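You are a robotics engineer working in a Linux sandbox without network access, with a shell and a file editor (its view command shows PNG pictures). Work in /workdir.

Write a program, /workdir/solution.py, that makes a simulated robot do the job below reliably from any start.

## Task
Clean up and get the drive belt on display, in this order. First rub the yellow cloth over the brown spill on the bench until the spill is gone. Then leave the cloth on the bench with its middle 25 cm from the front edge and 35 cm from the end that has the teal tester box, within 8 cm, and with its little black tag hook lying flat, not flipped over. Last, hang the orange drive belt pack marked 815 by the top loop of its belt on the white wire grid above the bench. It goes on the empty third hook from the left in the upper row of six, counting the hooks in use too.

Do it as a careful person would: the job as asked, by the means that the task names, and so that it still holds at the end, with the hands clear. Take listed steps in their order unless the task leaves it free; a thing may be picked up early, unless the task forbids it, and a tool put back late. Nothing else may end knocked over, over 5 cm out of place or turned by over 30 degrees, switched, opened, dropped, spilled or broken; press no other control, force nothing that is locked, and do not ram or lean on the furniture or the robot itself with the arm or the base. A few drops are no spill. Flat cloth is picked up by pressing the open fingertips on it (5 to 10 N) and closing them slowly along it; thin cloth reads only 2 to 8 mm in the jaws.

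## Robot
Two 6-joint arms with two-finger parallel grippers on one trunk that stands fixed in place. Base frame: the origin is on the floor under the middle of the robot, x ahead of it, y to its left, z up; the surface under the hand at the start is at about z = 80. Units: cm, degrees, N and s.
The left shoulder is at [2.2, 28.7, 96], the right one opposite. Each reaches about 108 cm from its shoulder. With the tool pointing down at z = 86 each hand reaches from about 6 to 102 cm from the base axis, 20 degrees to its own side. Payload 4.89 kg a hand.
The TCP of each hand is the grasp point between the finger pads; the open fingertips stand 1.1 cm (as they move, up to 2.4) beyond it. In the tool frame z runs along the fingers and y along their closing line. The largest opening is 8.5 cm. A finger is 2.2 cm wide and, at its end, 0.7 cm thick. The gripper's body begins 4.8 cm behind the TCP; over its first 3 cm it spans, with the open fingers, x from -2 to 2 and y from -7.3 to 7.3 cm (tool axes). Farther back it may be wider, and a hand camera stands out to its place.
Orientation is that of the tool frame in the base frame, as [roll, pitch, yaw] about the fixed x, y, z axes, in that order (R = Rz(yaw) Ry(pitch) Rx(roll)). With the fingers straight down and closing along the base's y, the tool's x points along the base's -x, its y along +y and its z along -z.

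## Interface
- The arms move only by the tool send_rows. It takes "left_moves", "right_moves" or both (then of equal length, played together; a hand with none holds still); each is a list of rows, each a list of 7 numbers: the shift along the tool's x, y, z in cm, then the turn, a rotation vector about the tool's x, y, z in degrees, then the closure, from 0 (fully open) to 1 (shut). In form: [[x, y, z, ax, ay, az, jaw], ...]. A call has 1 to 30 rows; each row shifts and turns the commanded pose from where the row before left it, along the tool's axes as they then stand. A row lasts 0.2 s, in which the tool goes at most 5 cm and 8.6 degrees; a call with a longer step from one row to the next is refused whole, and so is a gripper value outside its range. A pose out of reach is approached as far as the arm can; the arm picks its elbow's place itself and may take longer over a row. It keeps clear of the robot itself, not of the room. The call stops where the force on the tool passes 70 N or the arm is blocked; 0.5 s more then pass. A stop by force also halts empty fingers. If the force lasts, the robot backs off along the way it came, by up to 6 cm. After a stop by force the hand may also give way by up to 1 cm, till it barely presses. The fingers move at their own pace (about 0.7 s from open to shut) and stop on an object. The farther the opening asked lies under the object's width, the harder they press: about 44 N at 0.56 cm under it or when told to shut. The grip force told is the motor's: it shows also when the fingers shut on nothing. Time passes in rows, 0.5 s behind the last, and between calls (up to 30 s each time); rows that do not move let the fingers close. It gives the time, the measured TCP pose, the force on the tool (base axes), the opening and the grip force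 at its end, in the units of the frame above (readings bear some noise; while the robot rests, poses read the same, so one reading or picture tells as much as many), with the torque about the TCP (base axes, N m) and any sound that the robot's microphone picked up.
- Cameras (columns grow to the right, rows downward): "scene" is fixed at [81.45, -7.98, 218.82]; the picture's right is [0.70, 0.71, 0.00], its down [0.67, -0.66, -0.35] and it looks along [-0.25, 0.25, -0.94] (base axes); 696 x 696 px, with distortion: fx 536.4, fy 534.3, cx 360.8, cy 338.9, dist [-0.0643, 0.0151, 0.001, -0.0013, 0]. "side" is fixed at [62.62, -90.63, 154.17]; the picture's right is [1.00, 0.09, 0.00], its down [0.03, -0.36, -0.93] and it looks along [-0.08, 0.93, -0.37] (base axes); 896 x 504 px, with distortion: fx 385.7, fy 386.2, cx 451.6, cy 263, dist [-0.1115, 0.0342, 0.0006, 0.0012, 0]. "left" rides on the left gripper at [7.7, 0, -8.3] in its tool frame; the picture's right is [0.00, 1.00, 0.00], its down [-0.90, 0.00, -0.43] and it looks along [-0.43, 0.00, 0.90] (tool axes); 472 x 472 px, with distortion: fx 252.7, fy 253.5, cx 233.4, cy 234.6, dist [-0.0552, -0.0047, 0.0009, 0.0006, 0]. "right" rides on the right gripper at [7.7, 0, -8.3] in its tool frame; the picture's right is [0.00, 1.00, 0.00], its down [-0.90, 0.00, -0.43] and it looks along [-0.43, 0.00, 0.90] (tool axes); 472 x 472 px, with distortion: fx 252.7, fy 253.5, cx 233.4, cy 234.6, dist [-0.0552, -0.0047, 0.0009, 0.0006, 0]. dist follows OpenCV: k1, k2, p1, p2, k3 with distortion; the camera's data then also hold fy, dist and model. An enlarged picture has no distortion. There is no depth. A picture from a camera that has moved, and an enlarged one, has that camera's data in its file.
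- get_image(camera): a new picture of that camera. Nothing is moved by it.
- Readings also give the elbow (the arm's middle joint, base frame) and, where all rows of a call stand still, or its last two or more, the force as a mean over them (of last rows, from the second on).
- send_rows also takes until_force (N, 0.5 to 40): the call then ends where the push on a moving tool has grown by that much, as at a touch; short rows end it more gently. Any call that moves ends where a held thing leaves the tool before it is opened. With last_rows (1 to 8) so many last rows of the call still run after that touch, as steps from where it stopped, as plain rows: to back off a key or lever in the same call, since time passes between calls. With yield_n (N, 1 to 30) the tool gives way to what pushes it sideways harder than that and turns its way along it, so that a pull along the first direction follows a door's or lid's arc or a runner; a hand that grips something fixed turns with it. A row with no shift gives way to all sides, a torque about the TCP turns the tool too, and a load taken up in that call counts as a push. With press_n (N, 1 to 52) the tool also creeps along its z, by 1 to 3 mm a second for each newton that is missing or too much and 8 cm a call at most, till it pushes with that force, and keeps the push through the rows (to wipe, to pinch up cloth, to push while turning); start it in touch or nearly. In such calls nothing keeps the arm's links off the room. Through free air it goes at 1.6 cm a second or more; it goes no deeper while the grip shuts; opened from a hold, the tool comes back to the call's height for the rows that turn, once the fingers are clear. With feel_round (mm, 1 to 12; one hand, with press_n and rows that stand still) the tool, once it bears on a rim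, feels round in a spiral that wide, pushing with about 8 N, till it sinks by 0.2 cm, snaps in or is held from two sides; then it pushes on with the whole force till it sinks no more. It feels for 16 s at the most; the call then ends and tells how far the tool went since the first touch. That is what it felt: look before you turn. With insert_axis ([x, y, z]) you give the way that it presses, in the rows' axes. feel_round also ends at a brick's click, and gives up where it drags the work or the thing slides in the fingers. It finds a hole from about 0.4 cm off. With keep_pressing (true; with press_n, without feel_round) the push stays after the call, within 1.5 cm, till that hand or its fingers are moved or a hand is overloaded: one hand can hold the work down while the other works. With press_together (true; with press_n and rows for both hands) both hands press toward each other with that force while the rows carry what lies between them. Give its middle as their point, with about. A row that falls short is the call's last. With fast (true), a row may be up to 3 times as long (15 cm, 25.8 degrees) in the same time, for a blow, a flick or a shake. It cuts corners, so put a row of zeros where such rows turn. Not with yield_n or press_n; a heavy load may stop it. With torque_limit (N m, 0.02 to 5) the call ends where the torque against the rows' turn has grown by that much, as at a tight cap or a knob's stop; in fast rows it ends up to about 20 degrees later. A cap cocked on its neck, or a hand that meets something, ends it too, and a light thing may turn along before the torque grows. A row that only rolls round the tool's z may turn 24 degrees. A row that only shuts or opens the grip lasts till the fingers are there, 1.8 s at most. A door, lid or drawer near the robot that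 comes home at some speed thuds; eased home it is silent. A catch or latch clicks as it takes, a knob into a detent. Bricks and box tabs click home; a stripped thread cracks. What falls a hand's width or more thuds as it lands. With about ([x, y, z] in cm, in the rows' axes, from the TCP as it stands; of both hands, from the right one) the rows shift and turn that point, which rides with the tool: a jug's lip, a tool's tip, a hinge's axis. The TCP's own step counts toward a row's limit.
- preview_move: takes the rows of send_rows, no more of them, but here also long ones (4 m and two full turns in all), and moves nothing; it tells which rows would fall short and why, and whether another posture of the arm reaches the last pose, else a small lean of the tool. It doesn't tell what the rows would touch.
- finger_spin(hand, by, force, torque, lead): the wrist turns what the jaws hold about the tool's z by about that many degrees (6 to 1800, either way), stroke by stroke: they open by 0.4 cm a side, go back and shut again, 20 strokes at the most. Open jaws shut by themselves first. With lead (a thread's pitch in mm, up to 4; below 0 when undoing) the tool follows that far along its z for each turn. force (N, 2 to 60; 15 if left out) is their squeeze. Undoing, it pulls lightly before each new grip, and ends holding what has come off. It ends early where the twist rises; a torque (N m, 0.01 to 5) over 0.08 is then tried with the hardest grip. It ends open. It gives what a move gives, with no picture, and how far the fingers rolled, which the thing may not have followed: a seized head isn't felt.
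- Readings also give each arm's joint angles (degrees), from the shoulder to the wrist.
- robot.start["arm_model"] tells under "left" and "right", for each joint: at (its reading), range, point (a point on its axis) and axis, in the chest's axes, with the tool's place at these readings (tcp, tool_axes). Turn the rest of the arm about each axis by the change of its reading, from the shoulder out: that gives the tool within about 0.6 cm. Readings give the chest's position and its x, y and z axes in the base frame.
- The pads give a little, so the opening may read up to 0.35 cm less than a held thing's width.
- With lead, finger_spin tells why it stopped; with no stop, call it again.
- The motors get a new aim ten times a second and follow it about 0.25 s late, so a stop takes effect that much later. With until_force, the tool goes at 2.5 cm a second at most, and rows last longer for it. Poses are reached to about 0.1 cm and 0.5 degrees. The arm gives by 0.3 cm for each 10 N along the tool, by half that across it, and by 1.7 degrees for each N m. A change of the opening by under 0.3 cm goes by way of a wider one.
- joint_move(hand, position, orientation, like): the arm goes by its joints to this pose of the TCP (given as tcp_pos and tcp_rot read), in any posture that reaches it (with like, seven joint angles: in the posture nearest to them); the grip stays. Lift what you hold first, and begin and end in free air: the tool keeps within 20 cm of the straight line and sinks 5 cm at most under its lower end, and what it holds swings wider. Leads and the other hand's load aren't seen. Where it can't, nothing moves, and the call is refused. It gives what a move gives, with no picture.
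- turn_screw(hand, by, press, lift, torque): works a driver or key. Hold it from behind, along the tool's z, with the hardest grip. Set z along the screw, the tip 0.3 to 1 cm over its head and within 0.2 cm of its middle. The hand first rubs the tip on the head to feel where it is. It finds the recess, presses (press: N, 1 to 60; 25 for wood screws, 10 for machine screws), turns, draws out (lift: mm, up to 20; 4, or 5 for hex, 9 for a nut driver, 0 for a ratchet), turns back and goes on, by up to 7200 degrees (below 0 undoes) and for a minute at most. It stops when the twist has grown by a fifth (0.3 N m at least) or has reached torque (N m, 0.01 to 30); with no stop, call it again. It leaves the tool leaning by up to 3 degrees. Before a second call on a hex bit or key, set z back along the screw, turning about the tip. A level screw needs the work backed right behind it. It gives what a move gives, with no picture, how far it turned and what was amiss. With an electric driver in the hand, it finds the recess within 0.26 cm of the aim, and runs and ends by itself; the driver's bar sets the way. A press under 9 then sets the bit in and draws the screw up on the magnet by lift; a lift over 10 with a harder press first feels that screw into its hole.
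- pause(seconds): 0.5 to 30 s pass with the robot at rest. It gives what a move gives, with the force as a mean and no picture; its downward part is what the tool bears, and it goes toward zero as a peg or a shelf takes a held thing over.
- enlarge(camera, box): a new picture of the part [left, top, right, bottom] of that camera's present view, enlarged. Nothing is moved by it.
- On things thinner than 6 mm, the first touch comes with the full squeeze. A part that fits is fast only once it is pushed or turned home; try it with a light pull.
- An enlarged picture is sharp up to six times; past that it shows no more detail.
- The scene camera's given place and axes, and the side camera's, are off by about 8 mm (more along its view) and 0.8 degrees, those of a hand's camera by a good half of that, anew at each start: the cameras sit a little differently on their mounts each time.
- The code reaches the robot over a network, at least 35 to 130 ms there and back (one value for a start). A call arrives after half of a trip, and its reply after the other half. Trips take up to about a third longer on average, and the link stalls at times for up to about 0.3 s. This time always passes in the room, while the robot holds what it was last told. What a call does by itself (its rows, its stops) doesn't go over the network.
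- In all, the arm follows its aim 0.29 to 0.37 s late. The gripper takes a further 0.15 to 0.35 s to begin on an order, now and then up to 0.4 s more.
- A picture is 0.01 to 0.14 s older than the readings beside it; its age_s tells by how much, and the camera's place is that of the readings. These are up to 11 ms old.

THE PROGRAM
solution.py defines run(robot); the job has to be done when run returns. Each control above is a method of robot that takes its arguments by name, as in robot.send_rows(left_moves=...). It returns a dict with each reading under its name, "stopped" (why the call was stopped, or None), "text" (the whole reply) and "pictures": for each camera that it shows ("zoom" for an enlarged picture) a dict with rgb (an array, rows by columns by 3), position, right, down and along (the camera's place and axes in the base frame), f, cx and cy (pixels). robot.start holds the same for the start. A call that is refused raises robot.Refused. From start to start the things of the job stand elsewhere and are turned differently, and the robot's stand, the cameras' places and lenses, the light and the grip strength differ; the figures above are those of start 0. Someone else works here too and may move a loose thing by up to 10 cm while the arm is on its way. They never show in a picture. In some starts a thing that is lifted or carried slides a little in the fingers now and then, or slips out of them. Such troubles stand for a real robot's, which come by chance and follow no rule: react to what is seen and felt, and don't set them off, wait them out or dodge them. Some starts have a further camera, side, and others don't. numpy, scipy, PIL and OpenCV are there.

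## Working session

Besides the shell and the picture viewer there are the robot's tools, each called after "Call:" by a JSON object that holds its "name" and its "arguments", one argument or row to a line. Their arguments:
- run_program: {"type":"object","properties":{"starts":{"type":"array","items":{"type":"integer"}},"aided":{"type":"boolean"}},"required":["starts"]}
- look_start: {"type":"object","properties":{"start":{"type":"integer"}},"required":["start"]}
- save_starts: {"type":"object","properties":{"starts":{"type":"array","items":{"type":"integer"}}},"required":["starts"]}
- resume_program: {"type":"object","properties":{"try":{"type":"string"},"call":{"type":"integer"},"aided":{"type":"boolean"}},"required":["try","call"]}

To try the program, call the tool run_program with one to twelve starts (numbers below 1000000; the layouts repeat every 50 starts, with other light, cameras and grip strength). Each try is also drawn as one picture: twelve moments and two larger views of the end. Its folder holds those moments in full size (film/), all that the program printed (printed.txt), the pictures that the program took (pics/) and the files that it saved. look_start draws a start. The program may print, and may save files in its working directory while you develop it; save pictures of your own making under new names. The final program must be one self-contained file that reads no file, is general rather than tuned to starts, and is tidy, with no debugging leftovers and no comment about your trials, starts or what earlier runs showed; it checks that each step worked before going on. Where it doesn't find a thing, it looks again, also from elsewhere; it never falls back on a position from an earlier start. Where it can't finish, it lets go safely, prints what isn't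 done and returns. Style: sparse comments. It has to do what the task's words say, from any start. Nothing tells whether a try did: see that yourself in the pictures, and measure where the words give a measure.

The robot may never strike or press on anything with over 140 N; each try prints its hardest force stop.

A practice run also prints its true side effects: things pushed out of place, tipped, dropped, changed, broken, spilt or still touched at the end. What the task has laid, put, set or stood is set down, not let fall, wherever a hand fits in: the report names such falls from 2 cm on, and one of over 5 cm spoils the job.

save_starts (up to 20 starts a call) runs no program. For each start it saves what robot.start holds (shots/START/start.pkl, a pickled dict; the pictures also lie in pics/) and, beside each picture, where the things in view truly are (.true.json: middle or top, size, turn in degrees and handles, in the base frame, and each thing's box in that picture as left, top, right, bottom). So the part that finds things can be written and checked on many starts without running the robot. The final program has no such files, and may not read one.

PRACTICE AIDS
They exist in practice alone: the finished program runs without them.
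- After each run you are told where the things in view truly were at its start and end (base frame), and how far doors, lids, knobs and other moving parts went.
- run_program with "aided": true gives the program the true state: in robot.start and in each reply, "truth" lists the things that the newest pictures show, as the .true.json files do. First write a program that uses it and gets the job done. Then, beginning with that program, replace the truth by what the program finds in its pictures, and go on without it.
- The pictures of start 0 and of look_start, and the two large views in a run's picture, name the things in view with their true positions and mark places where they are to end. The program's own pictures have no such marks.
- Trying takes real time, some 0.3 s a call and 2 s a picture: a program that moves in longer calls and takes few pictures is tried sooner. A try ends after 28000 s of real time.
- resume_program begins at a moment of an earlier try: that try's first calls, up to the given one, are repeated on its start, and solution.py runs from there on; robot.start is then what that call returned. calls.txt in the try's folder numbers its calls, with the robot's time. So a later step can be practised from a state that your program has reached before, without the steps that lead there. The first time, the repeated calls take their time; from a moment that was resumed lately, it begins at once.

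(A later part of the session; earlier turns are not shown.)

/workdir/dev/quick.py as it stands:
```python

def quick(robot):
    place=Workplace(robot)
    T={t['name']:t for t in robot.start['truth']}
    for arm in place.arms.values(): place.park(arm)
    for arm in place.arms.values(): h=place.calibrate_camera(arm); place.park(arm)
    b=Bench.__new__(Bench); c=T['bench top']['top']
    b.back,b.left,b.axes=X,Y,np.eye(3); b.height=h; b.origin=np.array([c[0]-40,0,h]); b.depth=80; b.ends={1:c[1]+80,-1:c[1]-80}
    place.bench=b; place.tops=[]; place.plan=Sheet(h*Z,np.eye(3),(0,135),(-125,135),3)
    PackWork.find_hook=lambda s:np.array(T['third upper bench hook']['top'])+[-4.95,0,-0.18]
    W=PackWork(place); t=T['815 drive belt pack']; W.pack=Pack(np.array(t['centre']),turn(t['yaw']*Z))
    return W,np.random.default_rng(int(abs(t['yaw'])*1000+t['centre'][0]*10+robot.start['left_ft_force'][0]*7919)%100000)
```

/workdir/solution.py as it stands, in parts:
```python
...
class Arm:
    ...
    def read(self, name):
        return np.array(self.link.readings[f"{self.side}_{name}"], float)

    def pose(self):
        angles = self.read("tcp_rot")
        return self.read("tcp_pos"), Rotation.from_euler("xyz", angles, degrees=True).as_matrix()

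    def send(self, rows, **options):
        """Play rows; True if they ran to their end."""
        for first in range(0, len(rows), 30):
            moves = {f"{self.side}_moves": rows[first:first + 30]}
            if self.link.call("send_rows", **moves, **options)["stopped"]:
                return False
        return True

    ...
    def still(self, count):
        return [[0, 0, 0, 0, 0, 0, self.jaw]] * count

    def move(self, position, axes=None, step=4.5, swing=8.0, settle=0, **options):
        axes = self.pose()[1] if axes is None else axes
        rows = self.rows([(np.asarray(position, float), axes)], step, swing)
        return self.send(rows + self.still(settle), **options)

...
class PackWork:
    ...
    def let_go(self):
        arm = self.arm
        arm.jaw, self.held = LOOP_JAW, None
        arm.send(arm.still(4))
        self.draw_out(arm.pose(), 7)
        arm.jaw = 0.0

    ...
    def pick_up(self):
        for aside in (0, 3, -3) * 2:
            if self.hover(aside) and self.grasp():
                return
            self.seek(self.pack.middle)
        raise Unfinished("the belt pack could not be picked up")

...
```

```bash
cd /workdir; grep -c LIFT runs/021_start5/printed.txt; for s in 5 63; do grep "LIFT\|left the tool\|gap 0.0" runs/021_start$s/printed.txt | cut -c1-60,95-175; echo; done
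cat > dev/tail_lift.py <<'E'

def run(robot):
    W,rng=quick(robot); L=W.arm
    def tilt():
        t=[t for t in robot.get_image(camera='left')['truth'] if '815' in t['name']]
        return t[0].get('tilt') if t else None
    Arm.send=_send
    for k in range(6):
        W.pick_up()
        p=L.pose()[0]; g=L.read('finger_force'); t0=L.link.readings['time']
        L.move(p+11*Z,step=2.5); out=[]
        for j in range(5):
            if L.read('finger_gap')<0.4: break
            L.send(L.still(5)); out.append(tilt())
        print('LIFT',g,'gap',L.read('finger_gap'),round(L.link.readings['time']-t0,1),out)
        if L.read('finger_gap')>0.4:
            L.move(p+2*Z,step=1.5); L.move(p-0.5*Z,step=0.5,until_force=4)
            if L.read('finger_gap')<0.4: print('  lost going down')
        W.let_go()
E
(cat src/*.py dev/log.py | grep -v "^_spy(PackWork,'hover'\|^_spy(PackWork,'grasp'"; cat dev/quick.py dev/tail_lift.py) > solution.py; python3 -c "import solution"
```

```text
12
LIFT 2.5 True at [50.66 26.26 82.6 ] F0 [ 0.6  0.6 -1. ] [ 0.2 -1. ] [0.08 0.04 0.02] ([57.3, 22.2, 92.0], 0)
LIFT 0.6 True at [50.75 26.25 82.54] F0 [1.3 0.1 0.2] [-0.05-2.1] [0.08 0.14 0.  ] ([57.2, 22.0, 92.1], 0)
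LIFT 2.5 True at [50.96 26.07 82.53] F0 [ 0.6 -0.5  0.1] [ 0.3 -1.3] [0.04 0.1  0.03] ([57.4, 21.8, 92.1], 0)
LIFT 0.6 True at [51.06 26.12 82.59] F0 [ 1.3 -0.2  0.8] [ 0.3 -2.7] [0.06 0.14 0.  ] ([57.6, 21.6, 92.0], 0)
LIFT 2.5 True at [51.19 26.1  82.6 ] F0 [ 0.8 -0.4 -0.3] [-0.6 -1.7] [ 0.04  0.12 -0.03] ([57.9, 21.7, 91.9], 0)
LIFT 0.6 True at [51.49 26.08 82.52] F0 [-1.8  0.1  0. ] [ 0.5 -1.5] [ 0.04  0.1  -0.02] ([57.8, 21.6, 92.1], 0)
LIFT 2.5 True at [51.7  25.97 82.54] F0 [ 0.5  0.8 -0.6] [ 0.3 -1.2] [0.02 0.06 0.01] ([58.0, 21.5, 92.1], 0)
    ! 276.6 left [52.01, 25.84, 92.83] F [0.3, 0.3, 0.8] gap: the held thing left the tool; the commanded pose is now the 
LIFT 0.6 False at [52.02 25.83 82.62] F0 [-0.5  0.4 -0.2] [-.2  0.6] [-0.02  0.01  0.01] ([57.4, 22.4, 81.1], 0)
LIFT 2.5 True at [51.03 26.89 82.52] F0 [0.3 0.4 0.9] [-0.031. ] [ 0.04  0.06 -0.01] ([57.5, 22.5, 92.1], 0)
LIFT 0.6 True at [51.13 26.88 82.56] F0 [0.6 0.4 0.9] [-0.06-0.5] [ 0.08  0.1  -0.01] ([57.5, 22.5, 92.1], 0)
LIFT 2.5 True at [51.31 26.94 82.59] F0 [0.3 0.  0.6] [ 0.  -1.5] [0.05 0.11 0.  ] ([57.5, 22.3, 92.0], 0)
LIFT 0.6 True at [51.48 26.92 82.65] F0 [0.2 1.  0.3] [-0.06-0.6] [0.06 0.12 0.02] ([57.9, 22.4, 91.7], 3)
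    ! 396.5 left [51.49, 26.95, 84.63] F [0.7, 0.5, -0.5] ga): the held thing left the tool; the commanded pose is now the  

LIFT 2.5 True at [47.07 25.82 82.63] F0 [-0.3  0.3 -0.1] [ 0.7 -1.6] [ 0.06  0.08 -0.02] ([53.4, 21.4, 91.8], 1)
    ! 98.7 left [47.23, 25.68, 93.53] F [0.0, -0.8, 0.2] gap: the held thing left the tool; the commanded pose is now the 
LIFT 0.6 False at [47.3  25.71 82.51] F0 [0.7 0.3 0.7] [-0.0 0.5] [0.01 0.02 0.01] ([53.4, 21.2, 81.1], 0)
    ! 140.6 left [46.99, 30.79, 93.59] F [-0.1, -0.2, 0.9] g): the held thing left the tool; the commanded pose is now the  
LIFT 2.5 True at [47.01 30.72 82.58] F0 [-0.1  0.  -1.3] [ 02  0.9] [ 0.   -0.01  0.01] ([52.1, 26.9, 81.1], 0)
LIFT 0.6 True at [45.7  31.13 82.57] F0 [-0.1 -0.1 -0.3] [0.-2.4] [0.05 0.13 0.  ] ([52.3, 26.9, 92.0], 1)
    ! 192.4 left [45.85, 30.95, 93.54] F [0.4, -0.7, 0.2] ga): the held thing left the tool; the commanded pose is now the  
LIFT 2.5 True at [45.88 30.98 82.59] F0 [ 0.6 -0.5 -0.3] [-0.7  0.2] [0.   0.01 0.01] ([52.0, 27.3, 81.1], 0)
LIFT 0.6 True at [45.84 31.88 82.4 ] F0 [0.3 0.2 0.9] [ 0.04-0.7] [0.11 0.12 0.03] ([52.1, 27.0, 92.0], 1)
    ! 220.3 left [45.89, 32.01, 84.62] F [0.1, 0.1, 0.8] gap the force on the tool changed by as much as was asked; the c 
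LIFT 2.5 True at [46.58 32.47 82.64] F0 [ 0.6 -0.2  0.5] [ 0.3 -1.2] [0.08 0.09 0.01] ([52.8, 27.5, 92.0], 1)
LIFT 0.6 True at [46.65 32.25 82.57] F0 [-0.7 -0.1  0. ] [ 0.3 -1.8] [0.06 0.09 0.  ] ([52.8, 27.3, 91.9], 1)
LIFT 2.5 True at [46.71 32.12 82.49] F0 [ 0.7 -0.7 -0.5] [ 0.3 -1. ] [ 0.06  0.06 -0.01] ([52.8, 27.3, 92.1], 1)
    ! 327.4 left [46.89, 31.62, 87.44] F [0.2, 0.3, 0.0] gap: the held thing left the tool; the commanded pose is now the 
LIFT 0.6 False at [46.99 31.74 82.52] F0 [1.5 0.  0.4] [-0.0 0.3] [-0.01  0.    0.01] ([53.2, 26.7, 81.1], 0)
    ! 351.1 left [47.28, 31.3, 93.55] F [0.8, -0.7, 0.3] gap the held thing left the tool; the commanded pose is now the  
LIFT 2.5 True at [47.26 31.31 82.53] F0 [ 0.5 -0.2  0.1] [ 07  0.3] [-0.01 -0.01 -0.02] ([53.2, 26.4, 81.1], 0)
LIFT 0.6 True at [47.28 31.25 82.52] F0 [ 0.4 -1.6 -0.3] [-0.2 -2.3] [0.08 0.11 0.  ] ([53.3, 26.2, 92.1], 1)
```

Call:
{"name": "run_program", "arguments": {
  "starts": [0,3,62,65,64,77],
  "aided": true
}}

```text
start 0: the program ran to its end; ended at 265 s after 168 calls; force stops 0; side effects: none; picture: runs/022_start0/film.png
truly, at the start (base frame, cm): microfibre cloth middle [69.0, -11.0, 80.5]; bench top top [65.0, 15.0, 80.0], turned -180.0 degrees; 815 drive belt pack middle [63.9, 28.1, 81.1], turned -136.0 degrees; third upper bench hook top [98.0, 22.5, 143.0], turned -90.0 degrees
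truly, at the end (base frame, cm): microfibre cloth middle [69.0, -11.0, 80.5]; bench top top [65.0, 15.0, 80.0], turned -180.0 degrees; 815 drive belt pack middle [65.0, 27.4, 81.1], turned -136.0 degrees; third upper bench hook top [98.0, 22.5, 143.0], turned -90.0 degrees; front brake pad pack middle [59.2, 45.7, 80.5], turned -87.0 degrees; bearing pack middle [58.4, 60.9, 80.6], turned -93.0 degrees; stock tray middle [87.5, 27.0, 82.2], turned -179.0 degrees; ink pad middle [85.0, 52.0, 80.8], turned -90.0 degrees; indicator bulb middle [65.0, -47.6, 83.2], turned -180.0 degrees; indicator bulb middle [65.0, -51.1, 83.2], turned -180.0 degrees; blackened bulb middle [65.0, -54.6, 83.2], turned -180.0 degrees; rear brake pad pack middle [96.9, 37.7, 106.3], turned -87.0 degrees; bulb rack middle [65.0, -53.0, 81.2], turned 180.0 degrees; bearing pack middle [96.7, 52.4, 104.9], turned -92.0 degrees; rubber stamp middle [92.0, 63.0, 83.9], turned -90.0 degrees
truly, parts that move: plugs drawer slides from 0 (shut) to 330 (open) mm: 0 at the start, 0 to 0 on the way, 0 at the end; tester power switch turns from -12 (shut) to 12 (open) degrees: -12 at the start, -12 to -12 on the way, -12 at the end; degreaser spray bottle trigger turns from 0 (shut) to 20 (open) degrees: -0 at the start, -0 to -0 on the way, -0 at the end
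  cal [ 0.17  0.56  0.81 -0.06  0.21  0.43] 79.96 676
  cal [-0.05  0.33  0.44 -0.    0.06 -0.04] 79.99 858
LIFT 43.5 gap 2.06 11.0 [0, 0, 0, 0, 0]
LIFT 44.0 gap 2.09 11.0 [0, 0, 0, 0, 0]
LIFT 43.8 gap 2.08 10.9 [0, 0, 0, 0, 0]
LIFT 43.8 gap 2.09 11.0 [0, 0, 0, 0, 0]
LIFT 43.7 gap 2.09 11.0 [0, 0, 0, 0, 0]
LIFT 44.0 gap 2.09 11.0 [0, 0, 0, 0, 0]

start 3: the program ran to its end; ended at 247 s after 145 calls; force stops 0; side effects: none; picture: runs/022_start3/film.png
truly, at the start (base frame, cm): microfibre cloth middle [64.0, -16.0, 80.5]; bench top top [60.0, 10.0, 80.0], turned -180.0 degrees; 815 drive belt pack middle [59.3, 21.1, 81.1], turned -176.0 degrees; third upper bench hook top [93.0, 17.5, 143.0], turned -90.0 degrees; front brake pad pack middle [91.9, 32.7, 136.3], turned -88.0 degrees; rear brake pad pack middle [91.9, 32.7, 106.3], turned -87.0 degrees; hand grip pack middle [94.0, -27.5, 133.7], turned -90.0 degrees; front brake pad pack middle [48.8, 40.7, 80.5], turned -87.0 degrees
truly, at the end (base frame, cm): microfibre cloth middle [64.0, -16.0, 80.5]; bench top top [60.0, 10.0, 80.0], turned -180.0 degrees; 815 drive belt pack middle [51.0, 22.7, 81.1], turned -176.0 degrees; third upper bench hook top [93.0, 17.5, 143.0], turned -90.0 degrees; front brake pad pack middle [48.8, 40.7, 80.5], turned -87.0 degrees; bearing pack middle [48.0, 55.9, 80.6], turned -93.0 degrees; stock tray middle [77.1, 22.0, 82.2], turned -179.0 degrees; ink pad middle [74.6, 47.0, 80.8], turned -90.0 degrees; indicator bulb middle [60.0, -52.6, 83.2], turned -180.0 degrees; indicator bulb middle [60.0, -56.1, 83.2], turned -180.0 degrees; plugs drawer middle [39.3, 10.0, 67.9], slid to 0.0 (shut 0.0, open 33.0); blackened bulb middle [60.0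, -59.6, 83.2], turned -180.0 degrees; rear brake pad pack middle [91.9, 32.7, 106.3], turned -87.0 degrees; bulb rack middle [60.0, -58.0, 81.2], turned 180.0 degrees; brakes drawer middle [39.3, 58.1, 67.9], slid to 0.0 (shut 0.0, open 33.0); bearing pack middle [91.7, 47.4, 104.9], turned -92.0 degrees
truly, parts that move: plugs drawer slides from 0 (shut) to 330 (open) mm: 0 at the start, 0 to 0 on the way, 0 at the end; brakes drawer slides from 0 (shut) to 330 (open) mm: 0 at the start, 0 to 0 on the way, 0 at the end; sundries drawer slides from 0 (shut) to 330 (open) mm: 0 at the start, 0 to 0 on the way, 0 at the end; tester power switch turns from -12 (shut) to 12 (open) degrees: -12 at the start, -12 to -12 on the way, -12 at the end; test button slides from 0 (shut) to 4 (open) mm: -0 at the start, -0 to -0 on the way, -0 at the end; degreaser spray bottle trigger turns from 0 (shut) to 20 (open) degrees: -0 at the start, -0 to -0 on the way, -0 at the end
  cal [ 0.05  0.64  0.62 -0.24 -0.71  0.1 ] 79.97 626
  cal [ 0.27  0.23  0.3   0.31  0.03 -0.04] 79.92 872
  [51] seek -> (array([50.77, 18.99, 81.02]), array([  -0.  ,    0.  , -175.74]), np.float64(0.985))
LIFT 44.4 gap 2.09 11.0 [0, 0, 0, 0, 0]
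LIFT 44.0 gap 0.0 1.8 []
LIFT 44.4 gap 2.06 11.0 [0, 0, 0, 0, 0]
LIFT 44.1 gap 0.0 1.8 []
LIFT 44.5 gap 2.07 11.3 [0, 0, 0, 0, 0]
LIFT 44.0 gap 0.02 2.1 []

start 62: the program ran to its end; ended at 272 s after 168 calls; force stops 0; side effects: none; picture: runs/022_start62/film.png
truly, at the start (base frame, cm): microfibre cloth middle [69.0, -11.0, 80.5]; bench top top [65.0, 15.0, 80.0], turned -180.0 degrees; 815 drive belt pack middle [56.8, 22.3, 81.1], turned 122.0 degrees; third upper bench hook top [98.0, 22.5, 143.0], turned -90.0 degrees
truly, at the end (base frame, cm): microfibre cloth middle [69.0, -11.0, 80.5]; bench top top [65.0, 15.0, 80.0], turned -180.0 degrees; 815 drive belt pack middle [55.6, 21.4, 81.1], turned 123.0 degrees; third upper bench hook top [98.0, 22.5, 143.0], turned -90.0 degrees; front brake pad pack middle [57.0, 45.7, 80.5], turned -87.0 degrees; stock tray middle [85.3, 27.0, 82.2], turned -179.0 degrees; plugs drawer middle [44.3, 15.0, 67.9], slid to 0.0 (shut 0.0, open 33.0); ink pad middle [82.8, 52.0, 80.8], turned -90.0 degrees; bearing pack middle [56.2, 60.9, 80.6], turned -93.0 degrees; indicator bulb middle [65.0, -47.6, 83.2], turned -180.0 degrees; rear brake pad pack middle [96.9, 37.7, 106.3], turned -87.0 degrees; indicator bulb middle [65.0, -51.1, 83.2], turned -180.0 degrees; blackened bulb middle [65.0, -54.6, 83.2], turned -180.0 degrees; bulb rack middle [65.0, -53.0, 81.2], turned 180.0 degrees
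truly, parts that move: plugs drawer slides from 0 (shut) to 330 (open) mm: 0 at the start, 0 to 0 on the way, 0 at the end; brakes drawer slides from 0 (shut) to 330 (open) mm: 0 at the start, 0 to 0 on the way, 0 at the end; sundries drawer slides from 0 (shut) to 330 (open) mm: 0 at the start, 0 to 0 on the way, 0 at the end; tester power switch turns from -12 (shut) to 12 (open) degrees: -12 at the start, -12 to -12 on the way, -12 at the end; test button slides from 0 (shut) to 4 (open) mm: -0 at the start, -0 to -0 on the way, -0 at the end; degreaser spray bottle trigger turns from 0 (shut) to 20 (open) degrees: -0 at the start, -0 to -0 on the way, -0 at the end
  cal [ 0.6  -0.24 -0.1   0.23  0.16 -0.39] 79.96 704
  cal [-0.21 -0.12 -0.64  0.13 -0.22  0.21] 79.94 913
LIFT 40.7 gap 2.08 11.1 [0, 0, 0, 0, 0]
LIFT 40.8 gap 2.08 11.2 [0, 0, 0, 0, 0]
LIFT 40.9 gap 2.09 11.1 [0, 0, 0, 0, 0]
LIFT 40.8 gap 2.08 11.1 [0, 0, 0, 0, 0]
LIFT 41.0 gap 2.08 11.1 [0, 0, 0, 0, 0]
LIFT 41.0 gap 2.06 11.2 [0, 0, 0, 0, 0]

start 65: the program ran to its end; ended at 266 s after 169 calls; force stops 0; side effects: none; picture: runs/022_start65/film.png
truly, at the start (base frame, cm): microfibre cloth middle [69.0, -11.0, 80.5]; bench top top [65.0, 15.0, 80.0], turned -180.0 degrees; 815 drive belt pack middle [59.9, 25.7, 81.1], turned -11.0 degrees; third upper bench hook top [98.0, 22.5, 143.0], turned -90.0 degrees
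truly, at the end (base frame, cm): microfibre cloth middle [69.0, -11.0, 80.5]; bench top top [65.0, 15.0, 80.0], turned -180.0 degrees; 815 drive belt pack middle [53.2, 28.9, 81.1], turned -9.0 degrees; third upper bench hook top [98.0, 22.5, 143.0], turned -90.0 degrees; front brake pad pack middle [55.4, 45.7, 80.5], turned -87.0 degrees; stock tray middle [83.7, 27.0, 82.2], turned -179.0 degrees; indicator bulb middle [65.0, -47.6, 83.2], turned -180.0 degrees; indicator bulb middle [65.0, -51.1, 83.2], turned -180.0 degrees; bearing pack middle [54.6, 60.9, 80.6], turned -93.0 degrees; blackened bulb middle [65.0, -54.6, 83.2], turned -180.0 degrees; ink pad middle [81.2, 52.0, 80.8], turned -90.0 degrees; bulb rack middle [65.0, -53.0, 81.2], turned 180.0 degrees
truly, parts that move: tester power switch turns from -12 (shut) to 12 (open) degrees: -12 at the start, -12 to -12 on the way, -12 at the end; test button slides from 0 (shut) to 4 (open) mm: -0 at the start, -0 to -0 on the way, -0 at the end; degreaser spray bottle trigger turns from 0 (shut) to 20 (open) degrees: -0 at the start, -0 to -0 on the way, -0 at the end
  cal [ 0.19  0.11  0.83  0.31 -0.19  0.39] 79.94 742
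  cal [ 0.12  0.54  0.14 -0.29 -0.32  0.08] 79.95 924
LIFT 39.4 gap 2.08 10.4 [0, 0, 0, 0, 0]
  [50] seek -> (array([53.09, 27.92, 81.05]), array([ -0.  ,   0.  , -11.04]), np.float64(0.98))
LIFT 40.6 gap 2.07 10.4 [0, 0, 0, 0, 0]
LIFT 40.0 gap 2.08 10.5 [0, 0, 0, 0, 0]
LIFT 40.1 gap 2.08 10.5 [0, 0, 0, 0, 0]
LIFT 40.4 gap 0.02 2.0 []
LIFT 39.6 gap 2.11 10.5 [0, 0, 0, 0, 0]

start 64: the program ran to its end; ended at 268 s after 168 calls; force stops 0; side effects: none; picture: runs/022_start64/film.png
truly, at the start (base frame, cm): microfibre cloth middle [74.0, -11.0, 80.5]; bench top top [70.0, 15.0, 80.0], turned -180.0 degrees; 815 drive belt pack middle [62.3, 22.1, 81.1], turned 61.0 degrees; third upper bench hook top [103.0, 22.5, 143.0], turned -90.0 degrees
truly, at the end (base frame, cm): microfibre cloth middle [74.0, -11.0, 80.5]; bench top top [70.0, 15.0, 80.0], turned -180.0 degrees; 815 drive belt pack middle [61.2, 22.5, 81.1], turned 61.0 degrees; third upper bench hook top [103.0, 22.5, 143.0], turned -90.0 degrees; stock tray middle [90.2, 27.0, 82.2], turned -179.0 degrees; front brake pad pack middle [61.9, 45.7, 80.5], turned -87.0 degrees; plugs drawer middle [49.3, 15.0, 67.9], slid to 0.0 (shut 0.0, open 33.0); ink pad middle [87.7, 52.0, 80.8], turned -90.0 degrees; rear brake pad pack middle [101.9, 37.7, 106.3], turned -87.0 degrees; indicator bulb middle [70.0, -47.6, 83.2], turned -180.0 degrees; indicator bulb middle [70.0, -51.1, 83.2], turned -180.0 degrees; bearing pack middle [61.1, 60.9, 80.6], turned -93.0 degrees; blackened bulb middle [70.0, -54.6, 83.2], turned -180.0 degrees
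truly, parts that move: plugs drawer slides from 0 (shut) to 330 (open) mm: 0 at the start, 0 to 0 on the way, 0 at the end; brakes drawer slides from 0 (shut) to 330 (open) mm: 0 at the start, 0 to 0 on the way, 0 at the end; sundries drawer slides from 0 (shut) to 330 (open) mm: 0 at the start, 0 to 0 on the way, 0 at the end; tester power switch turns from -12 (shut) to 12 (open) degrees: -12 at the start, -12 to -12 on the way, -12 at the end; test button slides from 0 (shut) to 4 (open) mm: -0 at the start, -0 to -0 on the way, -0 at the end
  cal [-0.14 -0.1   0.28 -0.55 -0.28 -0.27] 79.95 871
  cal [ 0.36  0.35  0.17  0.05 -0.05 -0.04] 79.96 966
LIFT 19.5 gap 2.08 11.0 [1, 1, 2, 2, 2]
LIFT 19.8 gap 2.1 11.0 [1, 1, 2, 2, 2]
LIFT 19.6 gap 2.08 11.0 [1, 1, 1, 1, 1]
LIFT 19.5 gap 2.08 11.1 [1, 1, 1, 1, 1]
LIFT 20.4 gap 2.1 11.0 [1, 1, 1, 1, 1]
LIFT 20.1 gap 2.08 11.1 [1, 1, 1, 2, 2]

start 77: the program ran to its end; ended at 270 s after 169 calls; force stops 0; side effects: none; picture: runs/022_start77/film.png
truly, at the start (base frame, cm): microfibre cloth middle [79.0, -11.0, 80.5]; bench top top [75.0, 15.0, 80.0], turned -180.0 degrees; 815 drive belt pack middle [65.2, 31.0, 81.1], turned -94.0 degrees; third upper bench hook top [108.0, 22.5, 143.0], turned -90.0 degrees
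truly, at the end (base frame, cm): microfibre cloth middle [79.0, -11.0, 80.5]; bench top top [75.0, 15.0, 80.0], turned -180.0 degrees; 815 drive belt pack middle [60.4, 32.6, 81.1], turned -92.0 degrees; third upper bench hook top [108.0, 22.5, 143.0], turned -90.0 degrees; front brake pad pack middle [63.6, 45.7, 80.5], turned -87.0 degrees; plugs drawer middle [54.3, 15.0, 67.9], slid to 0.0 (shut 0.0, open 33.0); bearing pack middle [62.8, 60.9, 80.6], turned -93.0 degrees; stock tray middle [91.9, 27.0, 82.2], turned -179.0 degrees; ink pad middle [89.4, 52.0, 80.8], turned -90.0 degrees
truly, parts that move: plugs drawer slides from 0 (shut) to 330 (open) mm: 0 at the start, 0 to 0 on the way, 0 at the end; sundries drawer slides from 0 (shut) to 330 (open) mm: 0 at the start, 0 to 0 on the way, 0 at the end; tester power switch turns from -12 (shut) to 12 (open) degrees: -12 at the start, -12 to -12 on the way, -12 at the end; test button slides from 0 (shut) to 4 (open) mm: -0 at the start, -0 to -0 on the way, -0 at the end
  cal [ 0.44 -0.24  0.49 -0.12 -0.18 -0.25] 79.99 981
  cal [ 0.09 -0.03 -0.1  -0.34 -0.33 -0.09] 79.96 1001
  [52] seek -> (array([59.17, 32.26, 81.06]), array([ -0.  ,   0.  , -91.14]), np.float64(0.983))
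LIFT 19.6 gap 2.1 11.0 [1, 1, 1, 1, 2]
LIFT 20.2 gap 2.06 11.0 [1, 1, 1, 1, 1]
LIFT 19.9 gap 2.07 11.0 [1, 1, 1, 1, 1]
LIFT 19.4 gap 0.0 2.0 []
LIFT 19.8 gap 2.08 10.9 [1, 1, 1, 1, 1]
LIFT 19.8 gap 2.09 10.9 [1, 1, 1, 1, 2]
```

```bash
cd /workdir && wc -l src/*.py && cat src/10_core.py src/20_calib.py
```

```text
  211 src/10_core.py
  102 src/20_calib.py
  189 src/30_bench.py
  120 src/40_pack.py
   62 src/50_hook.py
   72 src/60_survey.py
  146 src/70_cloth.py
  317 src/80_hang.py
   22 src/90_run.py
 1241 total
"""Wipe the spill with the cloth, leave the cloth at its place, hang the drive belt pack.

Lengths are in cm, angles in degrees, positions in the base frame.
"""
import contextlib
import itertools

import cv2
import numpy as np
from scipy import ndimage
from scipy.optimize import least_squares
from scipy.spatial.transform import Rotation

X, Y, Z = np.eye(3)

TOLD_HEIGHT = 80.0
CLOTH_FROM_FRONT, CLOTH_FROM_END = 25.0, 35.0
HOOKS_IN_ROW, WANTED_HOOK = 6, 2
WIPING_JAW, WIPING_FORCE = 0.4, 9
LOOP_JAW = 0.58
WATCH_POINTS = [(-30, 26, -12), (-33, 25, -3), (-27, 30, -18)]
SHOULDER, WRIST_RANGE = np.array([2.2, 28.7, 96]), 173


class Unfinished(Exception):
    """A step could not be done."""


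# ---------------------------------------------------------------- geometry

def unit(v):
    v = np.asarray(v, float)
    return v / np.linalg.norm(v, axis=-1, keepdims=True)


def turn(vector):
    return Rotation.from_rotvec(np.asarray(vector, float), degrees=True).as_matrix()


def turn_vector(matrix):
    return Rotation.from_matrix(matrix).as_rotvec(degrees=True)


def wrap(angle):
    return (angle + 180) % 360 - 180


def at_height(xy, z):
    return np.array([xy[0], xy[1], z], float)


DOWN = turn(180 * Y)


class View:
    """A picture and its camera. The columns of `axes` are right, down and along."""

    def __init__(self, picture, mount_error=np.zeros(6)):
        self.picture = picture
        self.rgb = picture["rgb"]
        told = np.column_stack([picture["right"], picture["down"], picture["along"]])
        self.axes = told @ turn(mount_error[3:])
        self.position = picture["position"] + told @ mount_error[:3]
        self.focal = np.array([picture["f"], picture.get("fy", picture["f"])], float)
        self.centre = np.array([picture["cx"], picture["cy"]], float)
        self.dist = np.array(picture.get("dist", np.zeros(5)), float)

    def normalised(self, points):
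        local = (np.asarray(points) - self.position) @ self.axes
        return local[..., :2] / np.maximum(local[..., 2:], 1e-3)

    def project(self, points):
        x, y = np.moveaxis(np.clip(self.normalised(points), -1.3, 1.3), -1, 0)
        k1, k2, p1, p2, k3 = self.dist
        r2 = x * x + y * y
        gain = 1 + r2 * (k1 + r2 * (k2 + r2 * k3))
        bent = np.stack([x * gain + 2 * p1 * x * y + p2 * (r2 + 2 * x * x),
                         y * gain + p1 * (r2 + 2 * y * y) + 2 * p2 * x * y], -1)
        return bent * self.focal + self.centre

    def sample(self, image, points):
        pixels = self.project(points).astype(np.float32)
        return cv2.remap(image, pixels[..., 0], pixels[..., 1], cv2.INTER_LINEAR,
                         borderMode=cv2.BORDER_REPLICATE)

    def inside(self, points):
        pixels = self.project(points)
        return ((pixels > 1) & (pixels < np.array(self.rgb.shape[1::-1]) - 2)).all(-1)

    def shows(self, points):
        """Inside the picture and clear of the camera's own open fingers."""
        x, y = np.moveaxis(self.normalised(points), -1, 0)
        return self.inside(points) & ((y < 0.06) | ((np.abs(x) < 0.26) & (y < 0.66)))


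class Sheet:
    """A pixel raster on a plane: the first two columns of `axes` give its columns and rows."""

    def __init__(self, origin, axes, span_u, span_v, scale):
        self.origin, self.axes, self.scale = np.asarray(origin, float), axes, scale
        self.corner = np.array([span_u[0], span_v[0]], float)
        self.uv = np.stack(np.meshgrid(np.arange(*span_u, 1 / scale),
                                       np.arange(*span_v, 1 / scale)), -1)
        self.points = self.origin + self.uv @ axes[:, :2].T

    def local(self, pixels):
        return self.corner + np.asarray(pixels, float) / self.scale

    def place(self, pixels):
        return self.origin + self.local(pixels) @ self.axes[:, :2].T

    def look(self, view):
        return view.sample(view.rgb, self.points), view.shows(self.points)


def level_sheet(middle, half, scale):
    return Sheet(middle, np.eye(3), (-half, half), (-half, half), scale)


# ---------------------------------------------------------------- arms

class Link:
    """The robot's controls and its latest readings."""

    def __init__(self, robot):
        self.robot, self.readings = robot, dict(robot.start)

    def call(self, control, **arguments):
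        reply = getattr(self.robot, control)(**arguments)
        self.readings.update(reply)
        return reply


class Arm:
    def __init__(self, link, side):
        self.link, self.side = link, side
        self.sign = 1 if side == "left" else -1
        self.jaw = 0.0
        self.mount_error = np.zeros(6)
        self.wood = None
        self.lens = link.robot.start["pictures"][side]
        camera = View(self.lens)
        position, axes = self.pose()
        self.camera_position = axes.T @ (camera.position - position)
        self.camera_axes = turn(turn_vector(axes.T @ camera.axes))

    def read(self, name):
        return np.array(self.link.readings[f"{self.side}_{name}"], float)

    def pose(self):
        angles = self.read("tcp_rot")
        return self.read("tcp_pos"), Rotation.from_euler("xyz", angles, degrees=True).as_matrix()

    def send(self, rows, **options):
        """Play rows; True if they ran to their end."""
        for first in range(0, len(rows), 30):
            moves = {f"{self.side}_moves": rows[first:first + 30]}
            if self.link.call("send_rows", **moves, **options)["stopped"]:
                return False
        return True

    def rows(self, poses, step=4.5, swing=8.0):
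        """Rows that lead from the present pose through the given ones."""
        position, axes = self.pose()
        rows = []
        for goal, goal_axes in poses:
            shift, rotation = goal - position, turn_vector(axes.T @ goal_axes)
            count = int(np.ceil(max(np.linalg.norm(shift) / step,
                                    np.linalg.norm(rotation) / swing, 1)))
            for _ in range(count):
                rows.append([*(axes.T @ shift / count).tolist(), *(rotation / count).tolist(),
                             self.jaw])
                axes = axes @ turn(rotation / count)
            position = goal
        return rows

    def still(self, count):
        return [[0, 0, 0, 0, 0, 0, self.jaw]] * count

    def move(self, position, axes=None, step=4.5, swing=8.0, settle=0, **options):
        axes = self.pose()[1] if axes is None else axes
        rows = self.rows([(np.asarray(position, float), axes)], step, swing)
        return self.send(rows + self.still(settle), **options)

    def camera_pose(self, eye, target, picture_down):
        """The tool pose that puts the camera at `eye`, looking at `target`."""
        along = unit(np.asarray(target, float) - eye)
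        right = unit(np.cross(picture_down, along))
        axes = np.column_stack([right, np.cross(along, right), along]) @ self.camera_axes.T
        return eye - axes @ self.camera_position, axes

    def look(self):
        reply = self.link.call("get_image", camera=self.side)
        return View(reply["pictures"][self.side], self.mount_error)

    def look_from(self, eye, target, picture_down=X, settle=2):
        self.move(*self.camera_pose(eye, target, picture_down), settle=settle)
        return self.look()

    def zoom(self, target, radius):
        """An enlarged picture of the ball round `target`."""
        position, axes = self.pose()
        right, down, along = (axes @ self.camera_axes).T
        view = View(dict(self.lens, position=position + axes @ self.camera_position,
                         right=right, down=down, along=along), self.mount_error)
        size = np.array(view.rgb.shape[1::-1])
        half = np.clip(view.focal[0] * radius / np.linalg.norm(target - view.position), 40, 200)
        middle = np.clip(view.project(target), half, size - half)
        box = [int(v) for v in (*(middle - half), *(middle + half))]
        reply = self.link.call("enlarge", camera=self.side, box=box)
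        return View(reply["pictures"]["zoom"], self.mount_error)


# ---------------------------------------------------------------- colours and calibration

def logs(rgb, blur=0.8):
    """Channels: log red/green, log green/blue, log brightness."""
    r, g, b = np.moveaxis(np.log(cv2.GaussianBlur(rgb.astype(np.float32), (0, 0), blur) + 4), -1, 0)
    return np.stack([r - g, g - b, (r + g) / 2], -1)


def wood_colour(views, middle):
    """The commonest colour of the bench, as this camera renders it."""
    sheet = level_sheet(middle, 25, 2)
    found = np.concatenate([logs(rgb)[shown] for rgb, shown in map(sheet.look, views)])
    colour = np.median(found, 0)
    for _ in range(4):
        colour = np.median(found[np.linalg.norm((found - colour)[:, :2], axis=1) < 0.12], 0)
    return colour


def is_wood(tone):
    """`tone` is `logs` less the wood's colour."""
    return (np.abs(tone[..., 0]) < 0.09) & (np.abs(tone[..., 1]) < 0.16) & (tone[..., 2] > -0.9)


def disc(radius):
    return cv2.getStructuringElement(cv2.MORPH_ELLIPSE, (2 * int(radius) + 1,) * 2)


def grow(mask, radius):
    return cv2.dilate(mask.astype(np.uint8), disc(radius)).astype(bool)


def shrink(mask, radius):
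    return cv2.erode(mask.astype(np.uint8), disc(radius), borderValue=0).astype(bool)


def peak(score):
    """Column and row of the highest score, to a fraction of a pixel."""
    row, column = np.unravel_index(np.argmax(score), score.shape)
    place = np.array([column, row], float)
    for k, (line, i) in enumerate(((score[row], column), (score[:, column], row))):
        if 0 < i < len(line) - 1:
            place[k] += (line[i + 1] - line[i - 1]) / (2 * (2 * line[i] - line[i - 1] - line[i + 1]) + 1e-9)
    return place


def match_grain(views, sheet, wood, reach):
    """Marks in the wood seen in two views: (view, view, points in the first, in the second)."""
    half, reach = 11, int(reach * sheet.scale)
    grains, areas = [], []
    for view in views:
        rgb, shown = sheet.look(view)
        tone = logs(rgb, 1.0) - wood
        grains.append(tone[..., 2] - cv2.GaussianBlur(tone[..., 2], (0, 0), 3.5))
        area = shrink(grow(is_wood(tone), 2) & shown, half + 4)
        areas.append(area & shrink(np.ones_like(area), half + reach + 1))
    matches = []
    for i in range(len(views)):
        for j in range(i):
            both = (areas[i] & areas[j]).astype(np.uint8)
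            corners = cv2.goodFeaturesToTrack(grains[i], 120, 0.004, 10, mask=both, blockSize=9)
            pairs = []
            for c, r in [] if corners is None else corners[:, 0].astype(int):
                wide = half + reach
                score = cv2.matchTemplate(grains[j][r - wide:r + wide + 1, c - wide:c + wide + 1],
                                          grains[i][r - half:r + half + 1, c - half:c + half + 1],
                                          cv2.TM_CCOEFF_NORMED)
                if score.max() > 0.72:
                    pairs.append([(c, r), np.add((c, r), peak(score) - reach)])
            if pairs:
                matches.append((i, j, *sheet.place(np.swapaxes(pairs, 0, 1))))
    return matches


def calibrate(pictures, middle):
    """The camera's error on its mount and the bench's height, from views of the wood grain.

    Also returns how many marks agree with them, and the wood's colour.
    """
    guess = np.append(np.zeros(6), middle[2])
    wood = wood_colour([View(p) for p in pictures], middle)
    for reach, tolerance in ((3.0, 0.15), (0.6, 0.05), (0.4, 0.03)):
        views = [View(p, guess[:6]) for p in pictures]
        matches = match_grain(views, level_sheet(at_height(middle, guess[6]), 38, 8), wood, reach)
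        if not matches:
            return guess[:6], guess[6], 0, wood
        rays = [[(k, (points - views[k].position) @ views[k].axes)
                 for k, points in ((i, a), (j, b))] for i, j, a, b in matches]

        def misses(x):
            moved = [View(p, x[:6]) for p in pictures]

            def on_bench(k, local):
                origin, ray = moved[k].position, local @ moved[k].axes.T
                return origin[:2] + ray[:, :2] * (x[6] - origin[2]) / ray[:, 2:]

            return np.concatenate([on_bench(*a) - on_bench(*b) for a, b in rays])

        guess = least_squares(lambda x: np.append(misses(x), 0.02 * x[:6]), guess,
                              loss="cauchy", f_scale=tolerance).x
    return guess[:6], guess[6], int((np.linalg.norm(misses(guess), axis=1) < 0.08).sum()), wood
```

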